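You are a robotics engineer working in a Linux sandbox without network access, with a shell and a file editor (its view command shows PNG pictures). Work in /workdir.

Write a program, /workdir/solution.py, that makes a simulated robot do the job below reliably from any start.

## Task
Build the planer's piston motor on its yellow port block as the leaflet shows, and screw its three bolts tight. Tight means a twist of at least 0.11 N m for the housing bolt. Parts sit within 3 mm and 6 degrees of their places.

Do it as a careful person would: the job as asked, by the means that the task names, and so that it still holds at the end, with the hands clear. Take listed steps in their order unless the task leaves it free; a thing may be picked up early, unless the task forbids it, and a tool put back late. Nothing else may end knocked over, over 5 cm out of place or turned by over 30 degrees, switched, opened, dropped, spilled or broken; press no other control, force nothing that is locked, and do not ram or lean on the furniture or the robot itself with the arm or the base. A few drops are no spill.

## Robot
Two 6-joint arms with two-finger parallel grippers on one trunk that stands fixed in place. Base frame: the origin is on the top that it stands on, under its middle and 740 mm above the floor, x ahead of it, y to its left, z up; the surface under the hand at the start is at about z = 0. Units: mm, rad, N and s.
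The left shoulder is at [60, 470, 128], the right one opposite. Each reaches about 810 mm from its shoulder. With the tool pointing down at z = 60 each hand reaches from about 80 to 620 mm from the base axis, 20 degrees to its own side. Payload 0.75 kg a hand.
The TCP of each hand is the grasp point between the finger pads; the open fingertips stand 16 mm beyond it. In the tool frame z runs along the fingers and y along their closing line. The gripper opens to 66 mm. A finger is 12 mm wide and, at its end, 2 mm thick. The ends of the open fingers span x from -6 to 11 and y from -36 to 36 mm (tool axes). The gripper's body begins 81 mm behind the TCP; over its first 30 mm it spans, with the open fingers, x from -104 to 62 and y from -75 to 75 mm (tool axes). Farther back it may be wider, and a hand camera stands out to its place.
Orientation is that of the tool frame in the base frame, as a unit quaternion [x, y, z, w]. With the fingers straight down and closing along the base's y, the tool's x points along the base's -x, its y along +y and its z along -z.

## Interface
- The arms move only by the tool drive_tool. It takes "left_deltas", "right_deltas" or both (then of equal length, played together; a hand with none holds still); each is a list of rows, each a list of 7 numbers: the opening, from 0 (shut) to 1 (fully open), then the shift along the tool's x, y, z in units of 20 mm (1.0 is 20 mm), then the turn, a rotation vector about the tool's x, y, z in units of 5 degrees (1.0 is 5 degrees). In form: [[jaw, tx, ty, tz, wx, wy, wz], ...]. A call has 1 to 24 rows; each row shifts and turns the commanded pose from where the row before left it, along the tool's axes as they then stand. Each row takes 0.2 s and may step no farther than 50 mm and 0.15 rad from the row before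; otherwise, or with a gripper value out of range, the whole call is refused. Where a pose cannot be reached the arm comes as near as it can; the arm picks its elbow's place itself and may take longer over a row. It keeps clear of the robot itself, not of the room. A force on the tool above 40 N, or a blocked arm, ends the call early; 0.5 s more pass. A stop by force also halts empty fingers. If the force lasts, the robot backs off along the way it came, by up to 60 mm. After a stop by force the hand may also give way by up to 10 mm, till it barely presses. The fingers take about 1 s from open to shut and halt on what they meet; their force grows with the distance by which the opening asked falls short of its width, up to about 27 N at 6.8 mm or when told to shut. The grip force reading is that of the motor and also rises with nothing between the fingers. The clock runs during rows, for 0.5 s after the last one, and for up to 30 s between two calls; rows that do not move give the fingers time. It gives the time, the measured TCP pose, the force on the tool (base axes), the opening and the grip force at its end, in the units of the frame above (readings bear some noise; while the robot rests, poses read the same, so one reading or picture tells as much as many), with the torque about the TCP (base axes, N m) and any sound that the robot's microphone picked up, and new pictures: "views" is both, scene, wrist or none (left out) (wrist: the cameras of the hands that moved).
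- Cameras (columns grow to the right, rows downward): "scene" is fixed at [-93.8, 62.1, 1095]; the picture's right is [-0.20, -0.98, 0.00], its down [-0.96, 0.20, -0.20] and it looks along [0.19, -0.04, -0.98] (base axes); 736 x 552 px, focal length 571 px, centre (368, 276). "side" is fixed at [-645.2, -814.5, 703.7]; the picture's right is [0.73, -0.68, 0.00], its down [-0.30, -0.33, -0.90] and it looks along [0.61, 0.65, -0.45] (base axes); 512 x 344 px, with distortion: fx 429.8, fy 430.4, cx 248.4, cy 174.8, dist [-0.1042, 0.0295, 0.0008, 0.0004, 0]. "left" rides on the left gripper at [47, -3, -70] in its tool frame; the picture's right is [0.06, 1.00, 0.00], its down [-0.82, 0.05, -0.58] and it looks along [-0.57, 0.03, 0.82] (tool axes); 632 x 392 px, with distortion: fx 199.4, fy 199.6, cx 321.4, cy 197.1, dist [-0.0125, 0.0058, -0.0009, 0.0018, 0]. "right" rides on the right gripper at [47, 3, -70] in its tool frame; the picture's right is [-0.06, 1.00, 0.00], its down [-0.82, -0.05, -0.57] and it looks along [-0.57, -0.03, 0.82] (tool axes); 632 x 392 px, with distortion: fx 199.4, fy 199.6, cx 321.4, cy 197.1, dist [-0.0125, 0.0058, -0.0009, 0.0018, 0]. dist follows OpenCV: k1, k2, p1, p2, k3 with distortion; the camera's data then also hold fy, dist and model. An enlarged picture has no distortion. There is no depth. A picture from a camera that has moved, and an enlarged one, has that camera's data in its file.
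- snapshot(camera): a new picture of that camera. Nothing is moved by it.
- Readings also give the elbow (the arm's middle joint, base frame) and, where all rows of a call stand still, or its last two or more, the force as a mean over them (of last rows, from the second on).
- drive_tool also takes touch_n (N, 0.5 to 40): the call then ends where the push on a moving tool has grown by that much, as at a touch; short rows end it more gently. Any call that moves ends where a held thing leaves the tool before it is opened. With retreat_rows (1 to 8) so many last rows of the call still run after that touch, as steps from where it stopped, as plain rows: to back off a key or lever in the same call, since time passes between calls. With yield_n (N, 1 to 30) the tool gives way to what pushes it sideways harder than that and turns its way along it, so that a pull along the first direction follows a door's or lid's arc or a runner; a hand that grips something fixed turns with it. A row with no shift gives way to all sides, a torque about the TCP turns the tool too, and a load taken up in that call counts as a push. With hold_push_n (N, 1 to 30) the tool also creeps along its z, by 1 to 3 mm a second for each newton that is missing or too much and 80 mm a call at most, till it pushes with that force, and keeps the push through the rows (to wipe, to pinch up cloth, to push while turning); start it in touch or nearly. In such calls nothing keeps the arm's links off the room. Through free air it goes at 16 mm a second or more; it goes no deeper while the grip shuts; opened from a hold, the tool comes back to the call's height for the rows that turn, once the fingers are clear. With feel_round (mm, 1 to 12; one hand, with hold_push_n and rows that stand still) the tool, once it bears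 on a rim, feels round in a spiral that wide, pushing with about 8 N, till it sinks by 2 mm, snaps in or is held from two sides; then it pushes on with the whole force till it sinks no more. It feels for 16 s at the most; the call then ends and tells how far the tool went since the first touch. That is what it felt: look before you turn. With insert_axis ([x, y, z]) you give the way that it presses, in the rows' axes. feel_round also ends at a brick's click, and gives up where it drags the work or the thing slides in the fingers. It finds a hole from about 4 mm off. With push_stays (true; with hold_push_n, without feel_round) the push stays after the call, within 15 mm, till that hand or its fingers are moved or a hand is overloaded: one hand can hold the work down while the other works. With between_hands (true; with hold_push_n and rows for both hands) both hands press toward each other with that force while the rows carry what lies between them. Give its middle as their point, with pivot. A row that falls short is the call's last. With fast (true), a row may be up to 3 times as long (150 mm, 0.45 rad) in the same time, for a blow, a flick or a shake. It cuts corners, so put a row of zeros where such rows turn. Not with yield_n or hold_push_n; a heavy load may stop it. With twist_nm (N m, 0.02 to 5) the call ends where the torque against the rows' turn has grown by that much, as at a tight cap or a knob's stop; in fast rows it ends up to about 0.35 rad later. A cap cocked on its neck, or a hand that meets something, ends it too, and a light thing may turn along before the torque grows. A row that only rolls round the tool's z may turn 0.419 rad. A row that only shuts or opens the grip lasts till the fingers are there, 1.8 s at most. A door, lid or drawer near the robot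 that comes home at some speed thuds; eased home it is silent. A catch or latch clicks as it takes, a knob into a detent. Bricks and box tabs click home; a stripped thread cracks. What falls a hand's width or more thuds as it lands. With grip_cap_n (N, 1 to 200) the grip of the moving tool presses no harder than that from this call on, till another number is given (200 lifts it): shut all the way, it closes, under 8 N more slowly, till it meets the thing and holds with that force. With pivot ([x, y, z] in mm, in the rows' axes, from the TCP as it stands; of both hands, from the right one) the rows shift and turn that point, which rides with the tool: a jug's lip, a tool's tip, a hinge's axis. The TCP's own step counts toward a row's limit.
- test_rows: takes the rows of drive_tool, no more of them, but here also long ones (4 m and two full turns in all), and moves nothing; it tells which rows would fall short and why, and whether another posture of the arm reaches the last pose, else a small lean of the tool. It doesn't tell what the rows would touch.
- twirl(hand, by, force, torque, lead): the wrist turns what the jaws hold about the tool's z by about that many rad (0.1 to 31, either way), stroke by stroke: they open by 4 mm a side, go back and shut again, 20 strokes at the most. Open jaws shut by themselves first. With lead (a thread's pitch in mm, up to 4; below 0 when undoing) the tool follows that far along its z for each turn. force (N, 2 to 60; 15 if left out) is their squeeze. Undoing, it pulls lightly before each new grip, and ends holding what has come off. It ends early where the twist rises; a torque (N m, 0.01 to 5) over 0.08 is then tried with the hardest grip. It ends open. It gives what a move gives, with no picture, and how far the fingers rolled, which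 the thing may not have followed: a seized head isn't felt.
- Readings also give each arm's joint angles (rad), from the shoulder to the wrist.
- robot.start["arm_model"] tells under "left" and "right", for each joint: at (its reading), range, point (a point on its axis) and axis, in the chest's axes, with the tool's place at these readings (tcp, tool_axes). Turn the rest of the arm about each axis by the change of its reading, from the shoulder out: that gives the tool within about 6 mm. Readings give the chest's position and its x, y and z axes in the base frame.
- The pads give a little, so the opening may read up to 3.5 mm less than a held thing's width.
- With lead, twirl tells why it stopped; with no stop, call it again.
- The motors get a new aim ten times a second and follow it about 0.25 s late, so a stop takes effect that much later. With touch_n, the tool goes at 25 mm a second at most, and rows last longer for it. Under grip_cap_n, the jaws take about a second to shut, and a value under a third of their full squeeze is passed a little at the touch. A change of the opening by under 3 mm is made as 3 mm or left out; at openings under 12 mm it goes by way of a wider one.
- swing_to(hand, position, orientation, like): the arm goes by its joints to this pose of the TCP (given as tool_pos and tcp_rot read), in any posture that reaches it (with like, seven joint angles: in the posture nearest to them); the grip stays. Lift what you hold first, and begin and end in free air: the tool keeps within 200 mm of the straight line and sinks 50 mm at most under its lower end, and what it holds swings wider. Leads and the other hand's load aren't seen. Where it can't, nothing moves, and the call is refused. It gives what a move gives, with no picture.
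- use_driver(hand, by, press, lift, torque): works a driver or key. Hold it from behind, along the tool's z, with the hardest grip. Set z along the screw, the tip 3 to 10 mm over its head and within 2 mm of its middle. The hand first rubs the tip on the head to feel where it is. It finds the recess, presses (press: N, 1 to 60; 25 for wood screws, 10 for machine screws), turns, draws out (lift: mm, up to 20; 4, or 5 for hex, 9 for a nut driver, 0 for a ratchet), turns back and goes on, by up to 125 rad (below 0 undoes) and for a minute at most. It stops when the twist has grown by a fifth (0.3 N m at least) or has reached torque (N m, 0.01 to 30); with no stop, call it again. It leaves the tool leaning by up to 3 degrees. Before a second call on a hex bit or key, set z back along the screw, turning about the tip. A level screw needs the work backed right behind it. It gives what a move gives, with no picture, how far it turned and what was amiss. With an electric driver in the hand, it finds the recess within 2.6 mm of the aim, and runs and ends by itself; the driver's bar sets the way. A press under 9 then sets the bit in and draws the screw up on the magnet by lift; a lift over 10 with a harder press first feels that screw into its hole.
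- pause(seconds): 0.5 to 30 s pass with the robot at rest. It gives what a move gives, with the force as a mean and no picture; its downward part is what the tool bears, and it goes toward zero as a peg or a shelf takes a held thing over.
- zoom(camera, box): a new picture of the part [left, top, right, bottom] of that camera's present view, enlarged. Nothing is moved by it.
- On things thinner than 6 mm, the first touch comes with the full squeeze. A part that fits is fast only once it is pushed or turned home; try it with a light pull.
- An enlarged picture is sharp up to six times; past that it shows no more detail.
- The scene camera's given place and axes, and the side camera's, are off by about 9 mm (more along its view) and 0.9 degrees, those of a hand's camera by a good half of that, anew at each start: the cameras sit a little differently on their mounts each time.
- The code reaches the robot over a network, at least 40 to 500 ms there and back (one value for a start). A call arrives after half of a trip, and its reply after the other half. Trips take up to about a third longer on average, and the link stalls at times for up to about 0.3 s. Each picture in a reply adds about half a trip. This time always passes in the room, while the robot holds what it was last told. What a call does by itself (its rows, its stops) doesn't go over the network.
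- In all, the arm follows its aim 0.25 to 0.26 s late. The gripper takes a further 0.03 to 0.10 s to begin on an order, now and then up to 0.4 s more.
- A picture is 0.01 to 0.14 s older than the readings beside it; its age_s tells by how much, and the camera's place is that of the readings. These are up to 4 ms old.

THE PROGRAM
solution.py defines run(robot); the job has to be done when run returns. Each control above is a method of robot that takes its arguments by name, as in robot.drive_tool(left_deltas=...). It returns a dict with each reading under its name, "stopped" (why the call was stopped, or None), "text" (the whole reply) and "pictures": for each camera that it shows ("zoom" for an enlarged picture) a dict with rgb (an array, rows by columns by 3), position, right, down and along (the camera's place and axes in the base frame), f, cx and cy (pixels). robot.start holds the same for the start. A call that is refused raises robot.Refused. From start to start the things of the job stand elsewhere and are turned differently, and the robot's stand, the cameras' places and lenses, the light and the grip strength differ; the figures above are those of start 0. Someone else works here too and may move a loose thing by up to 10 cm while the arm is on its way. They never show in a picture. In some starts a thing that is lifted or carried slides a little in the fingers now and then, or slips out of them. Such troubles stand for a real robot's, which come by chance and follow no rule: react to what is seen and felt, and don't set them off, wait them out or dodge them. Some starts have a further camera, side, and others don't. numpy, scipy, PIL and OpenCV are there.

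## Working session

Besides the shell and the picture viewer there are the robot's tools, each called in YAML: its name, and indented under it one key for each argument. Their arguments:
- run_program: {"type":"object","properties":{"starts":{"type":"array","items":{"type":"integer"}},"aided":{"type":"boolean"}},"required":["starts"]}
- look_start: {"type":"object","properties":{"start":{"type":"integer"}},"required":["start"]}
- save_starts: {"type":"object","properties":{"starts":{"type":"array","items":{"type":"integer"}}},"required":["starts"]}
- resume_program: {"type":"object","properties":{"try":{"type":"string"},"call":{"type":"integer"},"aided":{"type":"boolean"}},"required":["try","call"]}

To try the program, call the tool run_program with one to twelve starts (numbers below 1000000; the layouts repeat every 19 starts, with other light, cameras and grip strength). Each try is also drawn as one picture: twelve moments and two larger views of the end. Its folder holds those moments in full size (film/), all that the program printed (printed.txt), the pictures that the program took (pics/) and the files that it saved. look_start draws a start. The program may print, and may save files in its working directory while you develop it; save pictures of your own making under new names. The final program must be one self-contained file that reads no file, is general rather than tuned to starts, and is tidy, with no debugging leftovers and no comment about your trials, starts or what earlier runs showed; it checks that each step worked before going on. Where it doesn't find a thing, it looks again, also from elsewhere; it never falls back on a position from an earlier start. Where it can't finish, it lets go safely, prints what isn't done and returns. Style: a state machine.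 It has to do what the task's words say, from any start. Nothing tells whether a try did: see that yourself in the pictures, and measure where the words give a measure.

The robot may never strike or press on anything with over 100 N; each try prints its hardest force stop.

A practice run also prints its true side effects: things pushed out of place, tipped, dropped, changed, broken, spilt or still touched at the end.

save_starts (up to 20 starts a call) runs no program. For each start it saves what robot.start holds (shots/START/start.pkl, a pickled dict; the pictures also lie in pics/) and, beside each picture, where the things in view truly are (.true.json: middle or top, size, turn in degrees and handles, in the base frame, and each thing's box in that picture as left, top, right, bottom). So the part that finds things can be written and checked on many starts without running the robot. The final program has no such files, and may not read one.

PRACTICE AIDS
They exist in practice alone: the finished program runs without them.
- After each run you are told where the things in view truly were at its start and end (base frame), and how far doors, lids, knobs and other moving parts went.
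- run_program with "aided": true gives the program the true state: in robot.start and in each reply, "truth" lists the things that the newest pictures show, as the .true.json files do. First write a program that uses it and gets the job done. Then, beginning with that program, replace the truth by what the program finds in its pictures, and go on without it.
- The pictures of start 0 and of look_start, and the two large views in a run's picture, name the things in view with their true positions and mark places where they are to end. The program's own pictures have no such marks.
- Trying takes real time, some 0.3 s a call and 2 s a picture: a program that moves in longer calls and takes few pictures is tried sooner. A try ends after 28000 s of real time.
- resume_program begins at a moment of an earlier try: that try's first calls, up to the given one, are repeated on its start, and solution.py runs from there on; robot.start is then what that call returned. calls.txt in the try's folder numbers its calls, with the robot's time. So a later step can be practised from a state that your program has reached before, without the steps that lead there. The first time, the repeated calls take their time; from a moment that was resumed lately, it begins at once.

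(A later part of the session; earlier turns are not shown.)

```bash
cd /workdir && cat src/40_arm.py
```

```text
# ------------------------------------------------------------------------------------------ arms

JOINTS = [0, 1, 3, 4, 5, 6]
STIFFNESS = np.array([100, 240, 220, 30, 40, 10]) * 1000.0


class Chain:
    """The kinematics of an arm's six joints in the base frame."""

    def __init__(self, start, side):
        model = start["arm_model"][side]
        chest = pose(start["chest position"], np.array(start["chest axes"]).T)
        axes = np.array(model["axis"])[JOINTS] @ chest[:3, :3].T
        self.axes = axes / np.linalg.norm(axes, axis=1, keepdims=True)
        self.points = apply(chest, np.array(model["point"])[JOINTS])
        self.zero = np.array(model["at"])[JOINTS]
        self.low, self.high = np.array(model["range"])[JOINTS].T
        self.tool = chest @ pose(model["tcp"], Rotation.from_matrix(np.array(model["tool_axes"]).T).as_matrix())

    def forward(self, joints):
        """The tool's pose and its twist for a unit turn of each joint."""
        T, axes, points = np.eye(4), [], []
        for axis, point, angle in zip(self.axes, self.points, joints - self.zero):
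            axes.append(T[:3, :3] @ axis)
            points.append(apply(T, point))
            R = rot(axis * angle)
            T = T @ pose(point - R @ point, R)
        T = T @ self.tool
        return T, np.c_[np.cross(axes, T[:3, 3] - points), axes].T

    def inverse(self, target, joints):
        for _ in range(60):
            T, J = self.forward(joints)
            step = np.linalg.solve(J, twist_between(T, target))
            if np.abs(step).max() < 1e-6 and joints[2] > 0.15:
                return np.r_[joints[:5], wrap(joints[5])]
            joints = joints + step * min(1.0, 0.2 / np.abs(step).max())
        raise Trouble("a pose is out of reach")


class Friction:
    """A joint rests anywhere within `play` of its aim plus `sag`. Both grow with the arm's reach.

    Each joint has four terms: sag, play and their growth. They are learnt while the arm moves.
    """

    TERMS = np.array([[0, 20, 5, 0, 1, 0], [2.5, 17.5, 7.5, 2.5, 3, 3], [0, 5.5, 0, 0, 0, 0], [0, 3.1, 0, 0, 0, 0]]).T / 1000
    SPREADS = np.array([[2, 7, 4, 2, 3, 2], [1, 4, 2, 1, 1, 1], [0.5, 2, 1, 0.5, 0.5, 0.5], [0, 1, 0.5, 0, 0, 0]]).T / 1000
    DRIFT = np.array([0.4, 1, 0.8, 0.5, 0.7, 0.4]) / 1000
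    NOISE = np.array([1.5, 3, 4, 2.5, 3.5, 2.5]) / 1000

    def __init__(self):
        self.terms, self.P = self.TERMS.copy(), np.array([np.diag(row ** 2) for row in self.SPREADS])

    def band(self, reach):
        """The joints' sag and play."""
        sag, play = (self.terms[:, :2] + self.terms[:, 2:] * (reach - 400) / 100).T
        return sag, np.maximum(play, 0.001)

    def learn(self, reach, heading, miss):
        for joint in np.flatnonzero(heading):
            self.P[joint, 0, 0] += self.DRIFT[joint] ** 2 + (0.15 * miss[joint]) ** 2
            self.P[joint, 1, 1] += (0.05 * miss[joint]) ** 2
            slope = np.kron([1, (reach - 400) / 100], [1, -heading[joint]])
            shared = self.P[joint] @ slope
            gain = shared / (slope @ shared + self.NOISE[joint] ** 2)
            self.terms[joint] += gain * np.clip(miss[joint], -4 * self.NOISE[joint], 4 * self.NOISE[joint])
            self.P[joint] -= np.outer(gain, shared)
        self.terms = np.clip(self.terms, self.TERMS - 5 * self.SPREADS, self.TERMS + 5 * self.SPREADS)


class Arm:
    """An arm with its gripper and camera.

    `joints` are the joint readings, `offsets` what the true angles differ from them, and `aim`
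    what the motors were last told. The arm is `adrift` while that aim is not known exactly.
    """

    def __init__(self, robot, side, estimate):
        self.robot, self.name, self.estimate = robot, side, estimate
        self.chain = Chain(robot.start, side)
        self.offsets = np.zeros(6)
        self.friction = Friction()
        self.joints = self.aim = np.array(robot.start[side + "_joint angles"])[JOINTS]
        self.adrift, self.jaw = True, 1.0
        self.load, self.grip, self.held_width = None, None, 0.0
        self.lens = View(robot.start["pictures"][side])
        self.mount = inv(self.chain.tool) @ self.lens.given
        estimate.reset(self, np.eye(6) * 0.035 ** 2)
        self.take_reading(robot.start)

    def nudge(self, step):
        self.offsets = self.offsets + step

    def tool(self, joints=None):
        """Where the tool truly is, at the present readings or at the given ones."""
        return self.chain.forward((self.joints if joints is None else joints) + self.offsets)[0]

    def riding(self, T):
        """The pose of a frame that is fixed to the tool, and how it changes with the joints."""
        tool, J = self.chain.forward(self.joints + self.offsets)
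        return tool @ T, carried(tool[:3, :3] @ T[:3, 3]) @ J

    def as_camera(self):
        return self.riding(self.mount)

    def take_reading(self, reply):
        """Merges the coarse joint readings with the finer reading of the tool's position."""
        coarse = np.array(reply[self.name + "_joint angles"])[JOINTS]
        T, J = self.chain.forward(coarse)
        gap = reply[self.name + "_tool_pos"] - T[:3, 3]
        joints = coarse + J[:3].T @ np.linalg.solve(J[:3] @ J[:3].T + np.eye(3) * 120.0 ** 2, gap)
        change = (np.square(joints - self.joints) * [1, 1, 1, 1, 1, 0.1]).sum()
        self.estimate.loosen(self, np.eye(6) * (0.0003 ** 2 + 0.008 ** 2 * change / (1 + 1.5 * change)))
        self.joints, self.width = joints, reply[self.name + "_grip_width"]
        self.twist = reply[self.name + "_ft_torque"][2]

    def rows(self, aims, longest=1.0):
        """The rows that lead through a list of joint aims. Each is at most `longest` times the usual limit."""
        rows, here = [], self.chain.forward(self.aim)[0]
        for aim in aims:
            twist = twist_between(here, self.chain.forward(aim)[0])
            count = int(max(np.linalg.norm(twist[:3]) / 48, np.linalg.norm(twist[3:]) / 0.14) / longest) + 1
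            for _ in range(count):
                step = twist.reshape(2, 3) @ here[:3, :3] / count
                rows.append([self.jaw, *(step[0] / 20).tolist(), *(step[1] / (5 * DEG)).tolist()])
                here = moved(here, twist / count)
        return rows

    def drive(self, aims):
        """Plays a list of joint aims. Raises Trouble where the robot stops the move."""
        stop = self.play(self.rows(aims), aims[-1])
        if stop:
            raise Trouble(stop)

    def play(self, rows, aim, **options):
        """Sends rows that end at `aim`. Tells why the robot stopped them, if it did."""
        for first in range(0, len(rows), 24):
            reply = self.robot.drive_tool(**{self.name + "_deltas": rows[first:first + 24]}, **options)
            self.take_reading(reply)
            if reply["stopped"]:
                self.aim, self.adrift = self.joints, True
                return reply["stopped"]
        self.aim, sag = aim, self.band(self.joints)[0]
        if np.linalg.norm(self.tool(aim + sag)[:3, 3] - self.tool()[:3, 3]) > 28:
            self.aim, self.adrift = self.joints - sag, True
            return "the arm fell short"
        return None

    def roll(self, angle, pace, **options):
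        """Turns the last joint alone, `pace` rad a row. Tells why the robot stopped it, if it did."""
        count = int(abs(angle) / pace) + 1
        rows = [[self.jaw, 0, 0, 0, 0, 0, angle / count / (5 * DEG)]] * count
        return self.play(rows, self.aim + angle * np.eye(6)[5], **options)

    def bob(self, height):
        """Goes quickly up and down again, twice."""
        up = self.chain.forward(self.aim)[0][2, :3] * height / 20
        rows = [[self.jaw, *(share * up).tolist(), 0, 0, 0] for share in (0.5, 0.5, -1, 1, -1, 0, 0)]
        stop = self.play(rows, self.aim, fast=True)
        self.adrift = True
        if stop:
            raise Trouble(stop)

    def reach(self, joints):
        return np.linalg.norm(self.chain.forward(joints)[0][:2, 3] - self.chain.points[0, :2])

    def band(self, joints):
        """The joints' sag and play in a posture, with the load's weight."""
        sag, play = self.friction.band(self.reach(joints))
        give = -self.chain.forward(joints)[1][2] * (WEIGHTS.get(self.load.shape, 0) if self.load else 0) / STIFFNESS
        return sag + give, play + 0.3 * np.abs(give)

    def follow(self, path, free=True):
        """Leads the joints along a path of readings, then eases the aims so that nothing creeps on."""
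        heading = np.sign(path[-1] - self.joints) * (np.abs(path[-1] - self.joints) > 2e-4)
        moving, aims, here = heading != 0, [], self.joints
        for joints in path:
            sag, play = self.band(joints)
            heading = np.where(moving & (np.abs(joints - here) > 2e-4), np.sign(joints - here), heading)
            if not aims:
                aims.append(np.where(moving, here - sag + 0.8 * heading * play, self.aim))
            aims.append(np.where(moving, joints - sag + heading * play, self.aim))
            here = joints
        self.drive(aims + [aims[-1]] * 2 + [aims[-1] - heading * play])
        if free and not self.adrift:
            self.friction.learn(self.reach(here), heading, self.joints - here)
            self.adrift = np.linalg.norm(self.tool()[:3, 3] - self.tool(here)[:3, 3]) > 12

    def joints_for(self, target):
        return self.chain.inverse(target, self.joints + self.offsets) - self.offsets

    def strain(self, target):
        """How awkward the posture at a tool pose is. It is very great where the arm cannot take it."""
        try:
            joints = self.joints_for(target)
        except (Trouble, np.linalg.LinAlgError):
            return 1e6
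        margins = np.r_[joints - self.chain.low, self.chain.high - joints, joints[2] - 0.2, joints[4] - 0.35]
        return 2 * (joints[3] ** 2 + joints[5] ** 2) + 1000 * (np.minimum(margins - 0.3, 0) ** 2).sum()

    def clears_body(self, target):
        """Whether the tool can come down to a pose without the arm meeting the robot's own body."""
        above = self.joints_for(raised(target, 150))
        aims = [*np.linspace(self.aim, above, 7)[1:], self.joints_for(raised(target, -3))]
        return "robot's body" not in self.robot.test_rows(**{self.name + "_deltas": self.rows(aims, 20)})["text"]

    def line(self, start, goal, pace):
        """A path of readings that takes the tool straight from `start` to `goal`, `pace` mm a row."""
        ends = [self.chain.forward(joints)[0][:3, 3] for joints in (start, goal)]
        count = int(max(np.linalg.norm(ends[1] - ends[0]) / pace, np.abs(goal - start).max() / 0.11)) + 1
        path = []
        for share in np.arange(1, count + 1) / count:
            joints = start + share * (goal - start)
            T = pose(ends[0] + share * (ends[1] - ends[0]), self.chain.forward(joints)[0][:3, :3])
            path.append(self.chain.inverse(T, joints))
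        return path

    def move(self, *targets, pace=35.0, free=True):
        path = [self.joints]
        for target in targets:
            path += self.line(path[-1], self.chain.inverse(target, path[-1] + self.offsets) - self.offsets, pace)
        self.follow(path[1:], free)

    def lower(self, target, pace, stage):
        """Goes down in stages. Short ones keep the hand from pressing hard on what it may meet."""
        drop = abs(self.tool()[2, 3] - target[2, 3])
        for height in np.linspace(drop, 0, int(drop / stage) + 2)[1:]:
            self.move(raised(target, height), pace=pace)
            if self.tool()[2, 3] > target[2, 3] + height + 9:
                raise Trouble("the hand is held up")

    def trim(self, target, point, slack):
        """Takes out a small error with as few joints as will do, since the large ones stick most.

        `slack` is what may remain: the shifts of `point` (in the tool frame), then the tool's turns.
        """
        tool, J = self.chain.forward(self.joints + self.offsets)
        scale = carried(tool[:3, :3] @ point) / np.array(slack)[:, None]
        error, J = scale @ twist_between(tool, target), scale @ J
        if np.abs(error).max() < 1:
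            return True
        for joints in ([3, 4, 5], [0, 3, 4, 5], [2, 3, 4, 5], [1, 3, 4, 5], [0, 2, 3, 4, 5], list(range(6))):
            step = np.zeros(6)
            step[joints] = np.linalg.lstsq(J[:, joints], error, rcond=None)[0]
            if np.abs(error - J @ step).max() < 0.7:
                break
        self.follow([self.joints + step * (np.abs(J * step).max(axis=0) > 0.3)])
        return False

    def steer(self, target, point, slack):
        if not any(self.trim(target, point, slack) for _ in range(7)):
            if np.linalg.norm(apply(target, point) - apply(self.tool(), point)) > 6:
                raise Trouble("the hand does not get there")

    def push(self, force):
        """Presses with a force (base axes) on what the tool touches."""
        J = self.chain.forward(self.joints + self.offsets)[1]
        give = J[:3].T @ force / STIFFNESS
        sag, play = self.band(self.joints)
        self.drive([self.joints - sag + give + np.clip(give / 0.004, -1, 1) * play] * 3)

    def relax(self):
        self.drive([self.joints - self.band(self.joints)[0]])

    def settle(self):
        """Swings a little way up. Steps add up their errors; a swing leaves the robot's own aim known again."""
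        joints = self.joints_for(raised(self.tool(), 8))
        aim = joints - self.band(joints)[0]
        T = self.chain.forward(aim)[0]
        try:
            reply = self.robot.swing_to(
                hand=self.name, position=T[:3, 3].tolist(), like=np.insert(aim, 2, 0).tolist(),
                orientation=Rotation.from_matrix(T[:3, :3]).as_quat().tolist())
        except self.robot.Refused:
            return
        self.take_reading(reply)
        self.aim, self.adrift = (self.joints, True) if reply["stopped"] else (aim, False)

    def holds(self):
        """Whether the fingers still have their load between them."""
        return self.load is not None and abs(self.width - self.held_width) < 3

    def set_jaw(self, width):
        self.jaw = float(np.clip(width / OPENING, 0, 1))
        self.drive([self.aim])

    @contextlib.contextmanager
    def light_grip(self, force):
        """Eases the grip to a force for a while."""
        still = [[self.jaw, 0, 0, 0, 0, 0, 0]] * 3
        try:
            self.play(still, self.aim, grip_cap_n=force)
            yield
        finally:
            self.play(still, self.aim, grip_cap_n=200)

    def bearing(self, point):
        """The direction from the shoulder to a point: the heading at which the wrist is not rolled."""
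        dx, dy = np.asarray(point)[:2] - self.chain.points[0, :2]
        return np.arctan2(dy, dx)
```

```bash
cd /workdir && cat src/50_sight.py
```

```text
# ---------------------------------------------------------------------------------------- sight

SEEN = 0.25
LOW = 38.0


class Sight:
    """Takes pictures and keeps the estimate of where the things and the hands are."""

    def __init__(self, robot):
        self.robot, self.estimate, self.things = robot, Estimate(), []
        self.scene = SceneCamera(robot, self.estimate)
        self.arms = [Arm(robot, side, self.estimate) for side in ("left", "right")]

    def picture(self, eye, points=None, most=3.5):
        """A new view, enlarged as far as still shows all the points."""
        size = np.array(eye.lens.mask.shape[::-1], float)
        half, middle = size / 2, size / 2
        if points is not None:
            pixels = np.clip(eye.lens.project(apply(inv(eye.as_camera()[0]), points)), 0, size)
            half = half * max((np.ptp(pixels, axis=0) / size).max(), 1 / most)
            middle = np.clip((pixels.min(axis=0) + pixels.max(axis=0)) / 2, half, size - half)
        box = np.round(np.r_[middle - half, middle + half]).astype(int).tolist()
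        view = View(self.robot.zoom(camera=eye.name, box=box)["pictures"]["zoom"])
        if eye is not self.scene:
            Fingers(eye.width).mask(view, eye.mount)
        return view

    def calibrate(self, arm):
        """Finds where the hand's camera sits, from the edges of the fingers. Tells whether it did."""
        view, fingers, nominal = self.picture(arm), Fingers(arm.width), inv(arm.mount)
        view.mask[:] = 0
        lever = carried(nominal[:3, 3])
        doubt = lever @ np.diag(np.square([4, 4, 5, 0.007, 0.007, 0.007])) @ lever.T
        fits = []
        for depth in np.arange(-12, 13, 3):
            T = pose((0, 0, depth)) @ nominal
            T[:3, 3] = shift_search(view, *visible_edges(view, fingers, T), 30) @ T[:3, 3]
            fits.append(fit_edges(view, fingers, T, nominal, doubt, (), 3))
        fit = max(fits, key=lambda fit: fit.support)
        if fit.support > 0.55:
            arm.mount = inv(fit.T)
        return fit.support > 0.55

    def expect(self, thing, T, shift, rise=0.3, lean=0.002, turn=0.03):
        """Notes that a thing rests near T, within about so many mm and rad."""
        thing.place, thing.holder = T, None
        lever = carried(T[:3, :3] @ -thing.shape.middle * np.sin(tilt_of(T)))
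        doubt = np.diag(np.square([shift, shift, rise, 0, 0, 0.1 * is_fallen(T)]))
        doubt += spread(T, [0, 0, 0, lean, lean, turn])
        self.estimate.reset(thing, lever @ doubt @ lever.T)
        if thing not in self.things:
            self.things.append(thing)

    def forget(self, *things):
        self.things = [thing for thing in self.things if thing not in things]

    def screens(self, eye, thing):
        """What may hide part of a thing from a camera, as `visible_edges` takes it."""
        back = inv(eye.as_camera()[0])

        def cone(thing):
            middle, size = apply(back, thing.middle), np.hypot(thing.shape.radius, thing.shape.height / 2)
            return middle / np.linalg.norm(middle), np.arcsin(min(1, size / np.linalg.norm(middle)))

        def overlaps(a, b):
            return np.arccos(np.clip(a[0] @ b[0], -1, 1)) < a[1] + b[1]
        frame = pose(rotation=back[:3, :3]) @ pose(-thing.pose[:3, 3])
        return [(other.shape, frame @ other.pose) for other in self.things
                if other is not thing and overlaps(cone(other), cone(thing))]

    def match(self, eye, view, thing):
        T, doubt, _ = self.estimate.sighting(eye, thing)
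        fit = locate(view, thing.shape, T, doubt, self.screens(eye, thing))
        if thing.shape in RODS and is_fallen(thing.pose):
            fit.merit += tint_merit(view, thing.shape, fit.T)
        return fit

    def observe(self, eye, view, thing):
        """Fits a thing in a view and takes the fit into the estimate. Tells whether it was seen."""
        fit = self.match(eye, view, thing)
        if fit.merit > SEEN:
            self.estimate.update(eye, thing, fit)
        return fit.merit > SEEN

    def look(self, arm, things, focus=(), margin=10.0):
        """One picture from a hand: checks its load and places the things. Gives those that it shows."""
        focus = list(focus) + ([arm.load] if arm.load else [])
        view = self.picture(arm, np.vstack([thing.corners(margin) for thing in focus]))
        if arm.load:
            self.check_grip(arm, view)
        return [thing for thing in things if self.observe(arm, view, thing)]

    def spot(self, arm, thing, margin, marks=()):
        """Places a thing that has to be in view, with the help of the marks round it."""
        if thing not in self.look(arm, [*marks, thing], [thing], margin):
            raise Trouble("the %s is not where it should be" % thing.shape.name)

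    def check_swing(self, arm, pivot):
        """Finds how far a rod has swung in the fingers about a point in the tool frame."""
        shape, fits = arm.load.shape, []
        view = self.picture(arm, apply(arm.tool(), [(x, y, 15 + z) for x, z in ring(shape.height, 12) for y in (-20, 20)
                                                    if z > -1]))
        before = slant_of(arm.grip)
        for slant in np.sign(before) * np.arange(abs(before) + 8 * DEG, -50 * DEG, -8 * DEG):
            grip = pose(pivot, rot([0, before - slant, 0])) @ pose(-pivot) @ arm.grip
            axes = np.kron(np.eye(2), arm.mount[:3, :3].T) @ carried(grip[:3, 3] - pivot)
            doubt = axes @ np.diag(np.square([1.5, 0.5, 1.5, 0.008, 0.06, 0.06])) @ axes.T
            fits.append(locate(view, shape, inv(arm.mount) @ grip, doubt))
        arm.grip = arm.mount @ max(fits, key=lambda fit: (fit.merit - 0.2) * fit.count).T

    def check_grip(self, arm, view):
        """Measures how the load sits in the fingers, where it may have slid."""
        T = inv(arm.mount) @ arm.grip
        axes = np.kron(np.eye(2), arm.mount[:3, :3].T) @ carried(arm.grip[:3, 3] - [0, 0, TIP - 4])
        screens = self.screens(arm, arm.load)
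        fit, slid = (locate(view, arm.load.shape, T, axes @ np.diag(np.square(sigmas)) @ axes.T, screens)
                     for sigmas in ([1, 0.5, 1.5, 0.008, 0.02, 0.03], [3, 0.5, 4, 0.008, 0.08, 0.06]))
        if slid.support > fit.support + 0.06:
            fit = slid
        if fit.support < 0.15 or not arm.holds():
            raise Trouble("the %s is not seen in the fingers" % arm.load.shape.name)
        arm.grip = arm.mount @ fit.T

    def tile(self, eye, area, margin):
        """A view of an area (x0, y0, x1, y1), together with that area."""
        x0, y0, x1, y1 = np.add(area, [-margin, -margin, margin, margin])
        return self.picture(eye, [(x, y, z) for x in (x0, x1) for y in (y0, y1) for z in (0, 50)], 6), area

    def find_in_scene(self, tiles, shape, floor):
        """Searches the scene camera's views, each in its own area, for an upright shape. Gives (fit, first guess)."""
        camera, found = self.scene.pose, [(Fit(None), None)]
        places = [(score, T, view) for view, area in tiles
                  for score, T in plan_search(view, camera, shape, [floor], [0], area, 8)
                  if not self.occupied(T, shape)]
        for _, T, view in sorted(places, key=lambda place: -place[0])[:4]:
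            seen = inv(camera) @ T
            ray, doubt = seen[:3, 3] / np.linalg.norm(seen[:3, 3]), spread(seen, [2, 2, 2, 0.015, 0.015, 0.03])
            doubt[:3, :3] += 10 ** 2 * np.outer(ray, ray)
            fit = locate(view, shape, seen, doubt)
            if fit.support > 0.3 and self.is_kind(view, shape, fit.T):
                found.append((fit, T))
        return max(found, key=lambda entry: entry[0].support)

    def blotted(self, arm, view, but=None):
        """The view with all masked that the known things account for: their edges, and their tall solids whole."""
        back, rest = inv(arm.as_camera()[0]), copy.copy(view)
        rest.mask = view.mask.copy()
        for thing in set(self.things) - {but}:
            T = back @ thing.pose
            points = visible_edges(view, thing.shape, T)[0]
            for pixel, depth in zip(view.project(points).astype(int).tolist(), points[:, 2]):
                cv2.circle(rest.mask, pixel, int(1.5 + 1.2 * view.f / depth), 1, -1)
            for solid in thing.shape.solids:
                skin = apply(T, solid.skin())
                if thing.pose[2, 3] + solid.top > LOW and skin[:, 2].min() > 30:
                    cv2.fillConvexPoly(rest.mask, cv2.convexHull(view.project(skin).astype(np.int32)), 1)
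        return rest

    def rests(self, shape, T, eye):
        """The poses, along the line of sight to T, at which a shape rests on the bench or on a low thing."""
        ray, found = eye - apply(T, shape.middle), {}
        for floor in sorted({top for _, top in self.obstacles(T[None, :3, 3]) if top < LOW} | {0}, reverse=True):
            T = pose(ray / ray[2] * (floor - shape.bottom(T))) @ T
            tops = [top for gaps, top in self.obstacles(apply(T, [shape.middle])) if gaps[0] < 0]
            if floor in tops + [0] and floor < min(found, default=np.inf) - 6:
                found[floor] = T
        return list(found.values())

    def suppose(self, thing, T):
        """Expects a thing near a rough guess. A fallen rod lies flat where the ground under it is even."""
        shape, under = thing.shape, self.obstacles(apply(T, thing.shape.skin), thing)
        ground = np.max([np.where(gaps < 0, top, 0) for gaps, top in under] + [np.zeros(len(shape.skin))], axis=0)
        if is_fallen(T) and np.ptp(ground) < 2:
            attitude = rot(UP * np.arctan2(T[1, 2], T[0, 2])) @ rot([0, TILTS[shape][-1] * DEG, 0])
            T = pose(apply(T, shape.middle), attitude) @ pose(-shape.middle)
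            self.expect(thing, raised(T, ground[0] - shape.bottom(T)), 3.5, 0.6, 0.02, 0.5)
        else:
            self.expect(thing, T, 3.5, 2 if is_fallen(T) else 4, 0.1, 0.5)

    def trial(self, arm, view, thing, guess):
        """Fits a thing near a guess. Gives (merit, pose), with no merit where the thing cannot be."""
        self.suppose(thing, guess)
        fit = self.match(arm, view, thing)
        self.forget(thing)
        T = arm.as_camera()[0] @ fit.T
        possible = fit.merit > SEEN and thing.shape.bottom(T) > -8 and not self.occupied(T, thing.shape)
        return (fit.merit * min(1, fit.count / 120), T) if possible and self.is_kind(view, thing.shape, fit.T) else (0, T)

    def occupied(self, T, shape):
        """Whether a known thing is where this one would be."""
        middle, depth = apply(T, [shape.middle]), min(shape.radius, shape.height / 2)
        return any(gaps[0] < 0.3 * min(shape.radius, 30) and middle[0, 2] - depth + 3.5 < top
                   for gaps, top in self.obstacles(middle))

    def obstacles(self, points, but=None):
        """For each solid in the room, how far the points lie beside it, and the height of its top."""
        return [(solid.gaps(apply(inv(thing.pose), points)), thing.pose[2, 3] + solid.top)
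                for thing in self.things if thing is not but for solid in thing.shape.solids]

    def is_kind(self, view, shape, T):
        """Whether the view shows that shape at T, and not another part with the same round outline."""
        if shape not in DISCS:
            return True
        supports = {}
        for rival, face in DISCS.items():
            place = T @ upright(z=DISCS[shape] - face)
            supports[rival] = locate(view, rival, place, spread(place, [0.7, 0.7, 3, 0.01, 0.01, 2])).support
        return shape is next(rival for rival in DISCS if supports[rival] > 0.85 * max(supports.values()))
```

```bash
cd /workdir && cat src/60_hands.py src/70_fitting.py
```

```text
# ------------------------------------------------------------------------------------- handling

# For each part: the height of the fingertips above its foot, its width there, and the tool's lean.
GRIPS = {VALVE: (-1.0, 59, 0), BARREL: (24.0, 60, 0), GUIDE: (1.0, 28.5, 0), RETAINER: (-2.0, 60, 0),
         PISTON: (41.0, 13.5, 0), SHAFT: (90.0, 16, 0), THRUST: (-1.5, 59, 0),
         HOUSING: (83.0, 31, 9 * DEG), BOLT: (93.2, 13, 12 * DEG)}
# For a rod that has fallen over: where along it the fingers take it, its width there, and the light
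# squeeze and the height of the bob under which it swings upright.
SIDE_GRIPS = {PISTON: (47.0, 14, 1, 140), SHAFT: (99.0, 16, 4, 40), BOLT: (89.5, 17, 1, 80)}
PAD = 1.5
TIPS = UP * TIP
CRUISE = 125.0
BENCH = (-20, -400, 450, 400)


def hand_points(width):
    """Points on the outside of a gripper, its camera and its wrist, in the tool frame."""
    fingers = [(x, sign * (width / 2 + out), TIP - back) for back in range(0, 61, 6) for sign in (-1, 1)
               for x in np.linspace(-3 - 0.35 * back, 8 + 0.2 * back, 4) for out in (0.1 * back, 2 + 0.55 * back)]
    body = [(x, y, z) for x in np.linspace(-104, 62, 9) for y in np.linspace(-75, 75, 9) for z in (-81, -111)]
    camera = [(x, y, -55) for x in (35, 55, 78) for y in (-25, -8, 8, 25)]
    wrist = [(x, y, z) for x, y in ring(42, 10) for z in (-150, -195, -240)]
    return np.array(fingers + body + camera + wrist)


def split(area, size):
    """An area (x0, y0, x1, y1), cut into pieces no larger than `size`."""
    xs, ys = (np.linspace(area[i], area[i + 2], int((area[i + 2] - area[i]) / size) + 2) for i in (0, 1))
    return [(x0, y0, x1, y1) for x0, x1 in zip(xs, xs[1:]) for y0, y1 in zip(ys, ys[1:])]


class Hold:
    """A way to take a part: where on its axis, how far the tips reach past that, and the tool's attitude."""

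    def __init__(self, thing, station, past, width, heading, lean, awkwardness=0.0):
        self.thing, self.station, self.past, self.width = thing, station, past, width
        self.heading, self.lean, self.awkwardness = heading, lean, awkwardness
        self.opening = min(OPENING, width + (9 if past else 12))

    def tool(self, above=0.0):
        point, bottom = apply(self.thing.pose, UP * self.station), self.thing.shape.bottom(self.thing.pose)
        point[2] = above + (max(point[2], bottom + 0.3) if bottom < RAIL_TOP / 2 else point[2])
        return pointing_down(point, self.heading, self.lean) @ pose((-PAD, 0, self.past - TIP))


def holds(thing, headings):
    """The ways to take a thing: at one of the headings if it stands, else with the fingers beside its tilt."""
    (station, width, lean), tilt = GRIPS[thing.shape], tilt_of(thing.pose)
    if tilt < 12 * DEG:
        return [Hold(thing, station, 0, width, heading, lean) for heading in headings]
    ways, uphill = [], np.arctan2(thing.pose[1, 2], thing.pose[0, 2])
    for heading, sign in ((uphill, 1), (uphill + np.pi, -1)):
        for lean in np.arange(-33, 34, 11) * DEG:
            slant = lean + sign * tilt
            if thing.shape in SIDE_GRIPS and is_fallen(thing.pose):
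                side, side_width, *_ = SIDE_GRIPS[thing.shape]
                ways.append(Hold(thing, side, 4.5 - 3 * abs(lean), side_width, heading, lean,
                                 30 * abs(lean) + 60 * (sign > 0)))
            elif abs(slant) < 22 * DEG:
                ways.append(Hold(thing, station, 0, width, heading, lean, 25 * abs(slant) + 20 * (slant < -0.2)))
    return ways


class Hands(Sight):
    """Moves the hands among the things, looks for parts and takes hold of them."""

    def __init__(self, robot):
        super().__init__(robot)
        self.block, self.tray, self.stand = self.fixtures = [Thing(shape) for shape in (BLOCK, TRAY, STAND)]

    def frontier(self, height, thing=None):
        """How far ahead the air is free at a height. The leaflet leans back behind the work."""
        feet = [other.middle[0] + min(other.shape.radius, 60) for other in (self.block, thing) if other in self.things]
        return max(feet, default=BENCH[2] - 150) + 25 + 0.55 * height

    def crowding(self, tool, width, thing):
        """How much a hand at a thing lacks of room from all else. The fingertips may come close above things."""
        local = hand_points(width)
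        points = apply(tool, local)
        heights = points[:, 2] + np.clip(8 - (TIP - local[:, 2]) / 4, 0, 8)
        rooms = [heights, self.frontier(points[:, 2], thing) - points[:, 0], np.hypot(*points[:, :2].T) - 30]
        rooms += [np.maximum(gaps, heights - top) for gaps, top in self.obstacles(points, thing)]
        return sum(max(0, 10 - room.min()) ** 2 for room in rooms) / 2

    def headroom(self, arm, tool):
        """The least height at which a tool pose, with the arm's load, is well above everything."""
        points = hand_points(arm.width)
        if arm.load:
            skin = arm.load.shape.skin
            points = np.r_[points, apply(arm.grip, np.r_[skin, skin[::3] * [0.3, 0.3, 1]])]
        points = apply(tool, points)
        lifts = [top + 15 - points[gaps < 22, 2].min() for gaps, top in self.obstacles(points, arm.load)
                 if gaps.min() < 22]
        return tool[2, 3] + max(0, CRUISE - points[:, 2].min(), *lifts)

    def travel(self, arm, target):
        """Carries the tool over everything on its way, and down to the target."""
        if arm.adrift or not arm.load:
            arm.settle()
        poses = [arm.tool(joints) for joints in [arm.joints] + arm.line(arm.joints, arm.joints_for(target), 25)]
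        needs = np.array([self.headroom(arm, T) for T in poses])
        heights = np.minimum(np.maximum.accumulate(needs), np.maximum.accumulate(needs[::-1])[::-1])
        arm.move(*[raised(T, height - T[2, 3]) for T, height in zip(poses, heights)], target)

    def hover(self, arm, point, height, turn=0.0, back=0.0):
        """Faces a point from a height and from `back` short of it, as nearly as the hand comfortably can."""
        heading, shoulder = arm.bearing(point) + turn, arm.chain.points[0, :2]
        place = point[:2] - ring(back, 1, heading)[0]
        place[0] = min(place[0], self.frontier(height) - 75)
        place *= max(1, 150 / np.linalg.norm(place))
        place = shoulder + ring(np.clip(distance_across(place, shoulder), 160, 495), 1, arm.bearing(place))[0]
        self.travel(arm, pointing_down((*place, height), heading))

    def park(self, arm):
        self.hover(arm, arm.chain.points[0] + [290, 0, 0], 240)

    def call_arm(self, point):
        """Makes the arm on that point's side the working one, with the other out of its way."""
        arm = min(self.arms, key=lambda arm: distance_across(arm.chain.points[0], point))
        if arm is not self.arm:
            self.park(self.arm)
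            self.arm = arm
        return arm

    def overlook(self, point, height, turn, back):
        """Brings an open hand over a point, and corrects its arm's offsets on the fixtures in view."""
        arm = self.call_arm(point)
        arm.jaw = 1.0
        self.hover(arm, point, height, turn, back)
        view = self.picture(arm)
        for fixture in self.fixtures:
            if fixture in self.things and distance_across(fixture.middle, arm.tool()[:3, 3]) < 330:
                self.observe(arm, view, fixture)
        return arm

    def confirm(self, thing, guess):
        """Looks at a guess from up to three sides. Keeps the thing there if two of them show it."""
        shape, votes = thing.shape, []
        self.suppose(thing, guess)
        for turn in (0.3, -0.9, 1.4):
            arm = self.overlook(thing.middle, max(thing.middle[2] + 90 + shape.radius, CRUISE + 20), turn, 30)
            view = self.picture(arm, thing.corners(25))
            fit = self.match(arm, self.blotted(arm, view, thing) if is_fallen(guess) else view, thing)
            votes.append(fit.merit * min(1, fit.count / 120) > 0.33 and self.is_kind(view, shape, fit.T))
            if votes[-1]:
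                self.estimate.update(arm, thing, fit)
            if votes.count(votes[-1]) == 2:
                break
        self.forget(thing)
        if votes[-1] and shape.bottom(thing.pose) > -9 and not self.occupied(thing.pose, shape):
            self.things.append(thing)
        return thing in self.things

    def comb(self, thing, area, floors, turn):
        """The likeliest poses of a thing, standing or fallen, in an area."""
        shape, ranked = thing.shape, []
        arm = self.overlook(np.reshape(area, (2, 2)).mean(axis=0), 235, turn, 35)
        view = self.blotted(arm, self.tile(arm, area, shape.radius)[0])
        camera = arm.as_camera()[0]
        for score, found in plan_search(view, camera, shape, floors, DEG * np.array(TILTS.get(shape, [0])), area, 5):
            for T in self.rests(shape, found, camera[:3, 3]) if shape in RODS else [found]:
                ends = [T, T @ pose(2 * shape.middle, DOWN)] if is_fallen(T) else [T]
                merit, T = max((self.trial(arm, view, thing, end) for end in ends), key=lambda trial: trial[0])
                if merit:
                    ranked.append((merit + score / 12, T))
        return [T for _, T in sorted(ranked, key=lambda entry: -entry[0])[:3]]

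    def seek(self, thing, floors, guesses=()):
        """Looks for a thing with the hands' cameras: at the guesses, round the first, then all over the bench."""
        areas, refuted = split(BENCH, 165), []
        searches = [(area, turn) for turn in (0, 1.3) for area in areas]
        if any(self.confirm(thing, guess) for guess in guesses):
            return
        if guesses:
            near = apply(guesses[0], thing.shape.middle)[:2]
            searches.sort(key=lambda search: distance_across(np.reshape(search[0], (2, 2)).mean(axis=0), near)
                          + 150 * search[1])
            searches[:0] = [((*(near - 100), *(near + 100)), turn) for turn in (0, -1.3)]
        for area, turn in searches:
            for T in self.comb(thing, area, floors, turn):
                middle = apply(T, thing.shape.middle)
                if sum(np.linalg.norm(middle - place) < 11 for place in refuted) < 2 and self.confirm(thing, T):
                    return
                refuted.append(middle)
        raise Lost("the %s is nowhere to be seen" % thing.shape.name)

    def pinch(self, arm, target, width, turn_slack=0.02):
        """Shuts the fingers at a pose. Where they meet the thing too low or too high, tries again."""
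        opening = arm.jaw * OPENING
        for _ in range(3):
            arm.steer(target, TIPS, [0.8, 0.8, 1.1, 0.012, 0.012, turn_slack])
            arm.set_jaw(0)
            excess = arm.width - width + 1
            if abs(excess) < 2.4:
                return
            arm.set_jaw(opening)
            if excess < -6:
                break
            target = raised(target, 1.5 * np.sign(excess))
        raise Trouble("the fingers missed")

    def best_hold(self, arm, thing, headings):
        """The way to take a thing that leaves the hand most room, and how awkward it is."""
        ways = [(hold.awkwardness + self.crowding(hold.tool(), hold.opening, thing) + arm.strain(hold.tool()), hold)
                for hold in holds(thing, headings)]
        ways = sorted((way for way in ways if way[0] < 1500), key=lambda way: way[0])
        for cost, hold in ways:
            if arm.clears_body(hold.tool()):
                return hold, cost
        raise Trouble("the %s cannot be taken as it lies" % thing.shape.name)

    def grasp(self, arm, thing, headings):
        """Takes hold of a thing, looking at it three times on the way down."""
        hold, cost = self.best_hold(arm, thing, headings)
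        stage = 13 if cost > 40 or is_fallen(thing.pose) else 100
        tips = apply(hold.tool(), TIPS)[2]
        depth = apply(thing.pose, thing.shape.skin)[:, 2].max() - tips
        arm.jaw = hold.opening / OPENING
        self.travel(arm, hold.tool(max(depth + 45, CRUISE - tips)))
        self.spot(arm, thing, 35, [thing.rack] if thing.rack else [])
        arm.lower(hold.tool(depth + 9), 15, stage)
        self.spot(arm, thing, 12)
        arm.steer(hold.tool(depth + 4), TIPS, [1, 1, 2.5, 0.015, 0.015, 0.02])
        arm.lower(hold.tool(1), 8, stage)
        self.spot(arm, thing, 10)
        self.pinch(arm, hold.tool(), hold.width)
        grip = inv(arm.tool()) @ thing.pose
        squaring = rot(np.cross(grip[:3, 2], grip[:3, 2] * [1, 0, 1]))
        arm.grip = pose(grip[:3, 3] * [1, 0, 1], squaring @ grip[:3, :3])
        arm.load, arm.held_width, thing.holder = thing, arm.width, arm

    def dangle(self, arm):
        """Lifts a fallen rod by its top with a light grip, so that it swings down between the fingers."""
        station, _, squeeze, _ = SIDE_GRIPS[arm.load.shape]
        pivot, tool = apply(arm.grip, UP * station), arm.tool()
        lifted = pointing_down(apply(tool, pivot) + UP * (station + 15), yaw_of(tool @ pose(rotation=DOWN)))
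        with arm.light_grip(squeeze):
            arm.move(lifted @ pose(-pivot), pace=5, free=False)
        self.check_swing(arm, pivot)

    def straighten(self, arm, lean):
        """Lets a held rod swing further. The hand leans the way the rod does, and bobs to help its weight."""
        station, _, squeeze, height = SIDE_GRIPS[arm.load.shape]
        pivot, bearing = apply(arm.grip, UP * station), arm.bearing(self.block.middle)
        wrist, lean = (*arm.chain.points[0, :2] + ring(290, 1, bearing)[0], 420), np.clip(slant_of(arm.grip), -lean, lean)
        self.travel(arm, pointing_down(wrist, bearing + np.pi / 2, lean) @ pose(220 * UP))
        with arm.light_grip(squeeze):
            arm.bob(height)
        self.check_swing(arm, pivot)

    def let_go(self, arm, T):
        """Opens the fingers, expects the load to come to rest at T, and draws the hand off."""
        thing = arm.load
        arm.relax()
        arm.set_jaw(GRIPS[thing.shape][1] + 9)
        arm.load = None
        self.expect(thing, T, 0.8, 2.5, 0.015, 0.4 if thing.shape is BOLT else 0.04)
        depth = apply(T, thing.shape.skin)[:, 2].max() - apply(arm.tool(), TIPS)[2]
        arm.move(raised(arm.tool(), max(depth, 5) + 30), pace=8, free=False)


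# -------------------------------------------------------------------------------------- fitting

SHIFTS = np.c_[np.r_[np.zeros((3, 2)), ring(0.9, 5), ring(1.6, 6)], np.zeros(14)]
TURNS = np.c_[np.zeros((14, 2)), DEG * np.array([0, 4, -4, 8, -8, 12, -12, 16, -16, 20, 2, -2, 6, -6])]
TIGHT = 0.16
PITCH = 1.25


class Level:
    """A point on a thing that the foot of a part has to pass, or to end at.

    `tries` lists the shifts and turns with which to try again where the part is held up there.
    """

    def __init__(self, thing, z, at=AXIS, tries=SHIFTS):
        self.thing, self.point, self.tries = thing, np.array([*at, z], float), tries

    def position(self):
        return apply(self.thing.pose, self.point)


class Step:
    """A part, the narrow places on its way, its seat, and the things to steer by.

    The part ends turned like the thing that bears its seat. It is led until its foot is `end` above
    the seat, but the fingertips stay `tips` above it.
    """

    def __init__(self, part, gates, seat, marks, tips=-50.0, end=-3.0):
        self.part, self.gates, self.seat, self.marks = part, gates, seat, marks
        self.tips, self.end = tips, end
        self.origin, self.pickup, self.troubles = None, None, 0

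    def place(self):
        return upright(*self.seat.position(), yaw_of(self.seat.thing.pose))


class Fitter(Hands):
    """Leads held parts through narrow places to their seats, and drives the bolts."""

    def watch(self, step):
        """Looks at the held part and at the things to steer by, which may have been nudged."""
        for mark in step.marks[1:]:
            turn = 0.04 if mark.shape is ROTOR else 0.005
            self.estimate.loosen(mark, np.diag(np.square([0.1, 0.1, 0.03, 0.001, 0.001, turn])))
        if not self.look(self.arm, step.marks, step.marks[1:]):
            raise Trouble("the place for the %s is not seen" % step.part.shape.name)

    def over(self, step, level, height, shift=(0, 0, 0)):
        """The tool's pose that holds the part upright, with its foot `height` above a level."""
        foot = level.position() + [*shift[:2], height]
        return upright(*foot, yaw_of(step.place()) + shift[2]) @ inv(self.arm.grip)

    def height(self, step, level):
        return step.part.pose[2, 3] - level.position()[2]

    def lowest(self, step, level):
        """How low the foot may be led, as a height above a level: a little past the seat, if the fingers allow."""
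        fingers = hand_points(self.arm.width)
        tips = apply(inv(self.arm.grip), fingers[fingers[:, 2] > 0])[:, 2].min()
        return step.seat.position()[2] - level.position()[2] + max(step.end, step.tips + 0.5 - tips)

    def best_turn(self, step):
        """Of the turns at which the held part looks the same, the one that suits the hand best, as (cost, turn)."""
        arm, place = self.arm, step.place()
        seat, start = raised(place, self.lowest(step, step.seat)), pose(step.gates[0].position() + 30 * UP, place[:3, :3])

        def cost(turn):
            hand = inv(arm.grip @ upright(yaw=turn))
            return self.crowding(seat @ hand, arm.width + 9, arm.load) + arm.strain(seat @ hand) + arm.strain(start @ hand)
        return min((cost(turn), turn) for turn in np.arange(0, 6.28, arm.load.shape.period or 10 * DEG))

    def sink(self, step, level, height, shift):
        """Lowers the part in short stages, so that it never presses hard where it is held up."""
        start = self.height(step, level)
        for stage in np.linspace(start, height, int(abs(start - height) / 14) + 2)[1:]:
            self.arm.move(self.over(step, level, stage, shift), pace=5, free=False)
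            if self.height(step, level) > stage + 6:
                raise Trouble("the %s is held up" % step.part.shape.name)

    def enter(self, step, gate, turn):
        """Lowers the part through a gate; where it is held up, lifts it and aims anew. Gives the turn that did it."""
        arm = self.arm
        slack = [0.6, 0.6, 1.5, 0.012, 0.012, 0.012 if step.part.shape.period else 0.03]
        for shift in gate.tries + turn:
            arm.steer(self.over(step, gate, 2.5, shift), arm.grip[:3, 3], slack)
            self.watch(step)
            arm.steer(self.over(step, gate, 2.5, shift), arm.grip[:3, 3], slack)
            arm.move(self.over(step, gate, max(-6.5, self.lowest(step, gate)), shift), pace=3, free=False)
            if self.height(step, gate) < -2.8 or self.height(step, step.seat) < 2:
                return shift * UP
            arm.move(raised(arm.tool(), 4), free=False)
        raise Trouble("the %s does not go in" % step.part.shape.name)

    def insert(self, step):
        """Carries the part through its gates and down to its seat, or to where it is let slide onto it."""
        turn = np.zeros(3)
        self.travel(self.arm, self.over(step, step.gates[0], 20))
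        self.watch(step)
        self.arm.move(self.over(step, step.gates[0], 4), pace=8)
        for gate in step.gates:
            if self.height(step, gate) > 6:
                self.sink(step, gate, 3, turn)
            turn = self.enter(step, gate, turn)
        end = self.lowest(step, step.seat)
        self.sink(step, step.seat, end, turn)
        if end < 3:
            self.watch(step)
            if self.height(step, step.seat) > max(end, 0) + 2.8 or tilt_of(step.part.pose) > 6 * DEG:
                raise Trouble("the %s does not reach its seat" % step.part.shape.name)

    def square_up(self, step, rotor):
        """Turns the rotor back by the held shaft, where seeking the splines has dragged it round."""
        for _ in range(4):
            error = wrap(yaw_of(rotor.pose) - yaw_of(self.block.pose), ROTOR.period)
            if abs(error) < 2 * DEG:
                return
            self.arm.move(step.part.pose @ upright(yaw=-error) @ inv(self.arm.grip), free=False)
            self.watch(step)

    def is_seated(self, step):
        error, shape = twist_between(step.place(), step.part.pose), step.part.shape
        turn = wrap(error[5], shape.period) if shape.period and shape is not BOLT else 0
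        return max(np.hypot(*error[:2]), abs(error[2])) < 2.8 and max(tilt_of(step.part.pose), abs(turn)) < 5 * DEG

    def on_head(self, bolt, above):
        """The tool's pose over a bolt's head, square to its flats, with the wrist rolled far back."""
        heading = self.arm.bearing(bolt.middle) + 2.2
        heading += wrap(yaw_of(bolt.pose) + 30 * DEG - heading, BOLT.period)
        return pointing_down(apply(bolt.pose, UP * GRIPS[BOLT][0]) + UP * (TIP + above), heading)

    def stroke(self, step):
        """Turns a bolt as far as the wrist goes. Tells whether it stopped and then bore the full twist."""
        arm, bolt = self.arm, step.part
        arm.move(self.on_head(bolt, 11), pace=5)
        self.spot(arm, bolt, 10, step.marks)
        arm.steer(self.on_head(bolt, 10), TIPS, [1, 1, 2, 0.012, 0.012, 0.06])
        arm.move(self.on_head(bolt, 0.5), pace=5)
        self.pinch(arm, self.on_head(bolt, 0), GRIPS[BOLT][1], 0.06)
        arm.push(-4 * UP)
        start, twists = arm.joints[5], []
        stopped = arm.roll(2.6 - start, 0.25, twist_nm=TIGHT)
        turned = arm.joints[5] - start
        if stopped:
            twists = [arm.twist for _ in range(3) if not arm.roll(0.07, 0.1)]
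        bolt.place = bolt.place @ upright(z=-PITCH * turned / (2 * np.pi), yaw=-turned)
        self.estimate.loosen(bolt, np.diag(np.square([0.2, 0.2, 0.7, 0, 0, 0.1])))
        arm.relax()
        arm.set_jaw(23)
        arm.move(raised(arm.tool(), 12), pace=6, free=False)
        arm.settle()
        return len(twists) == 3 and np.median(twists) > TIGHT
```

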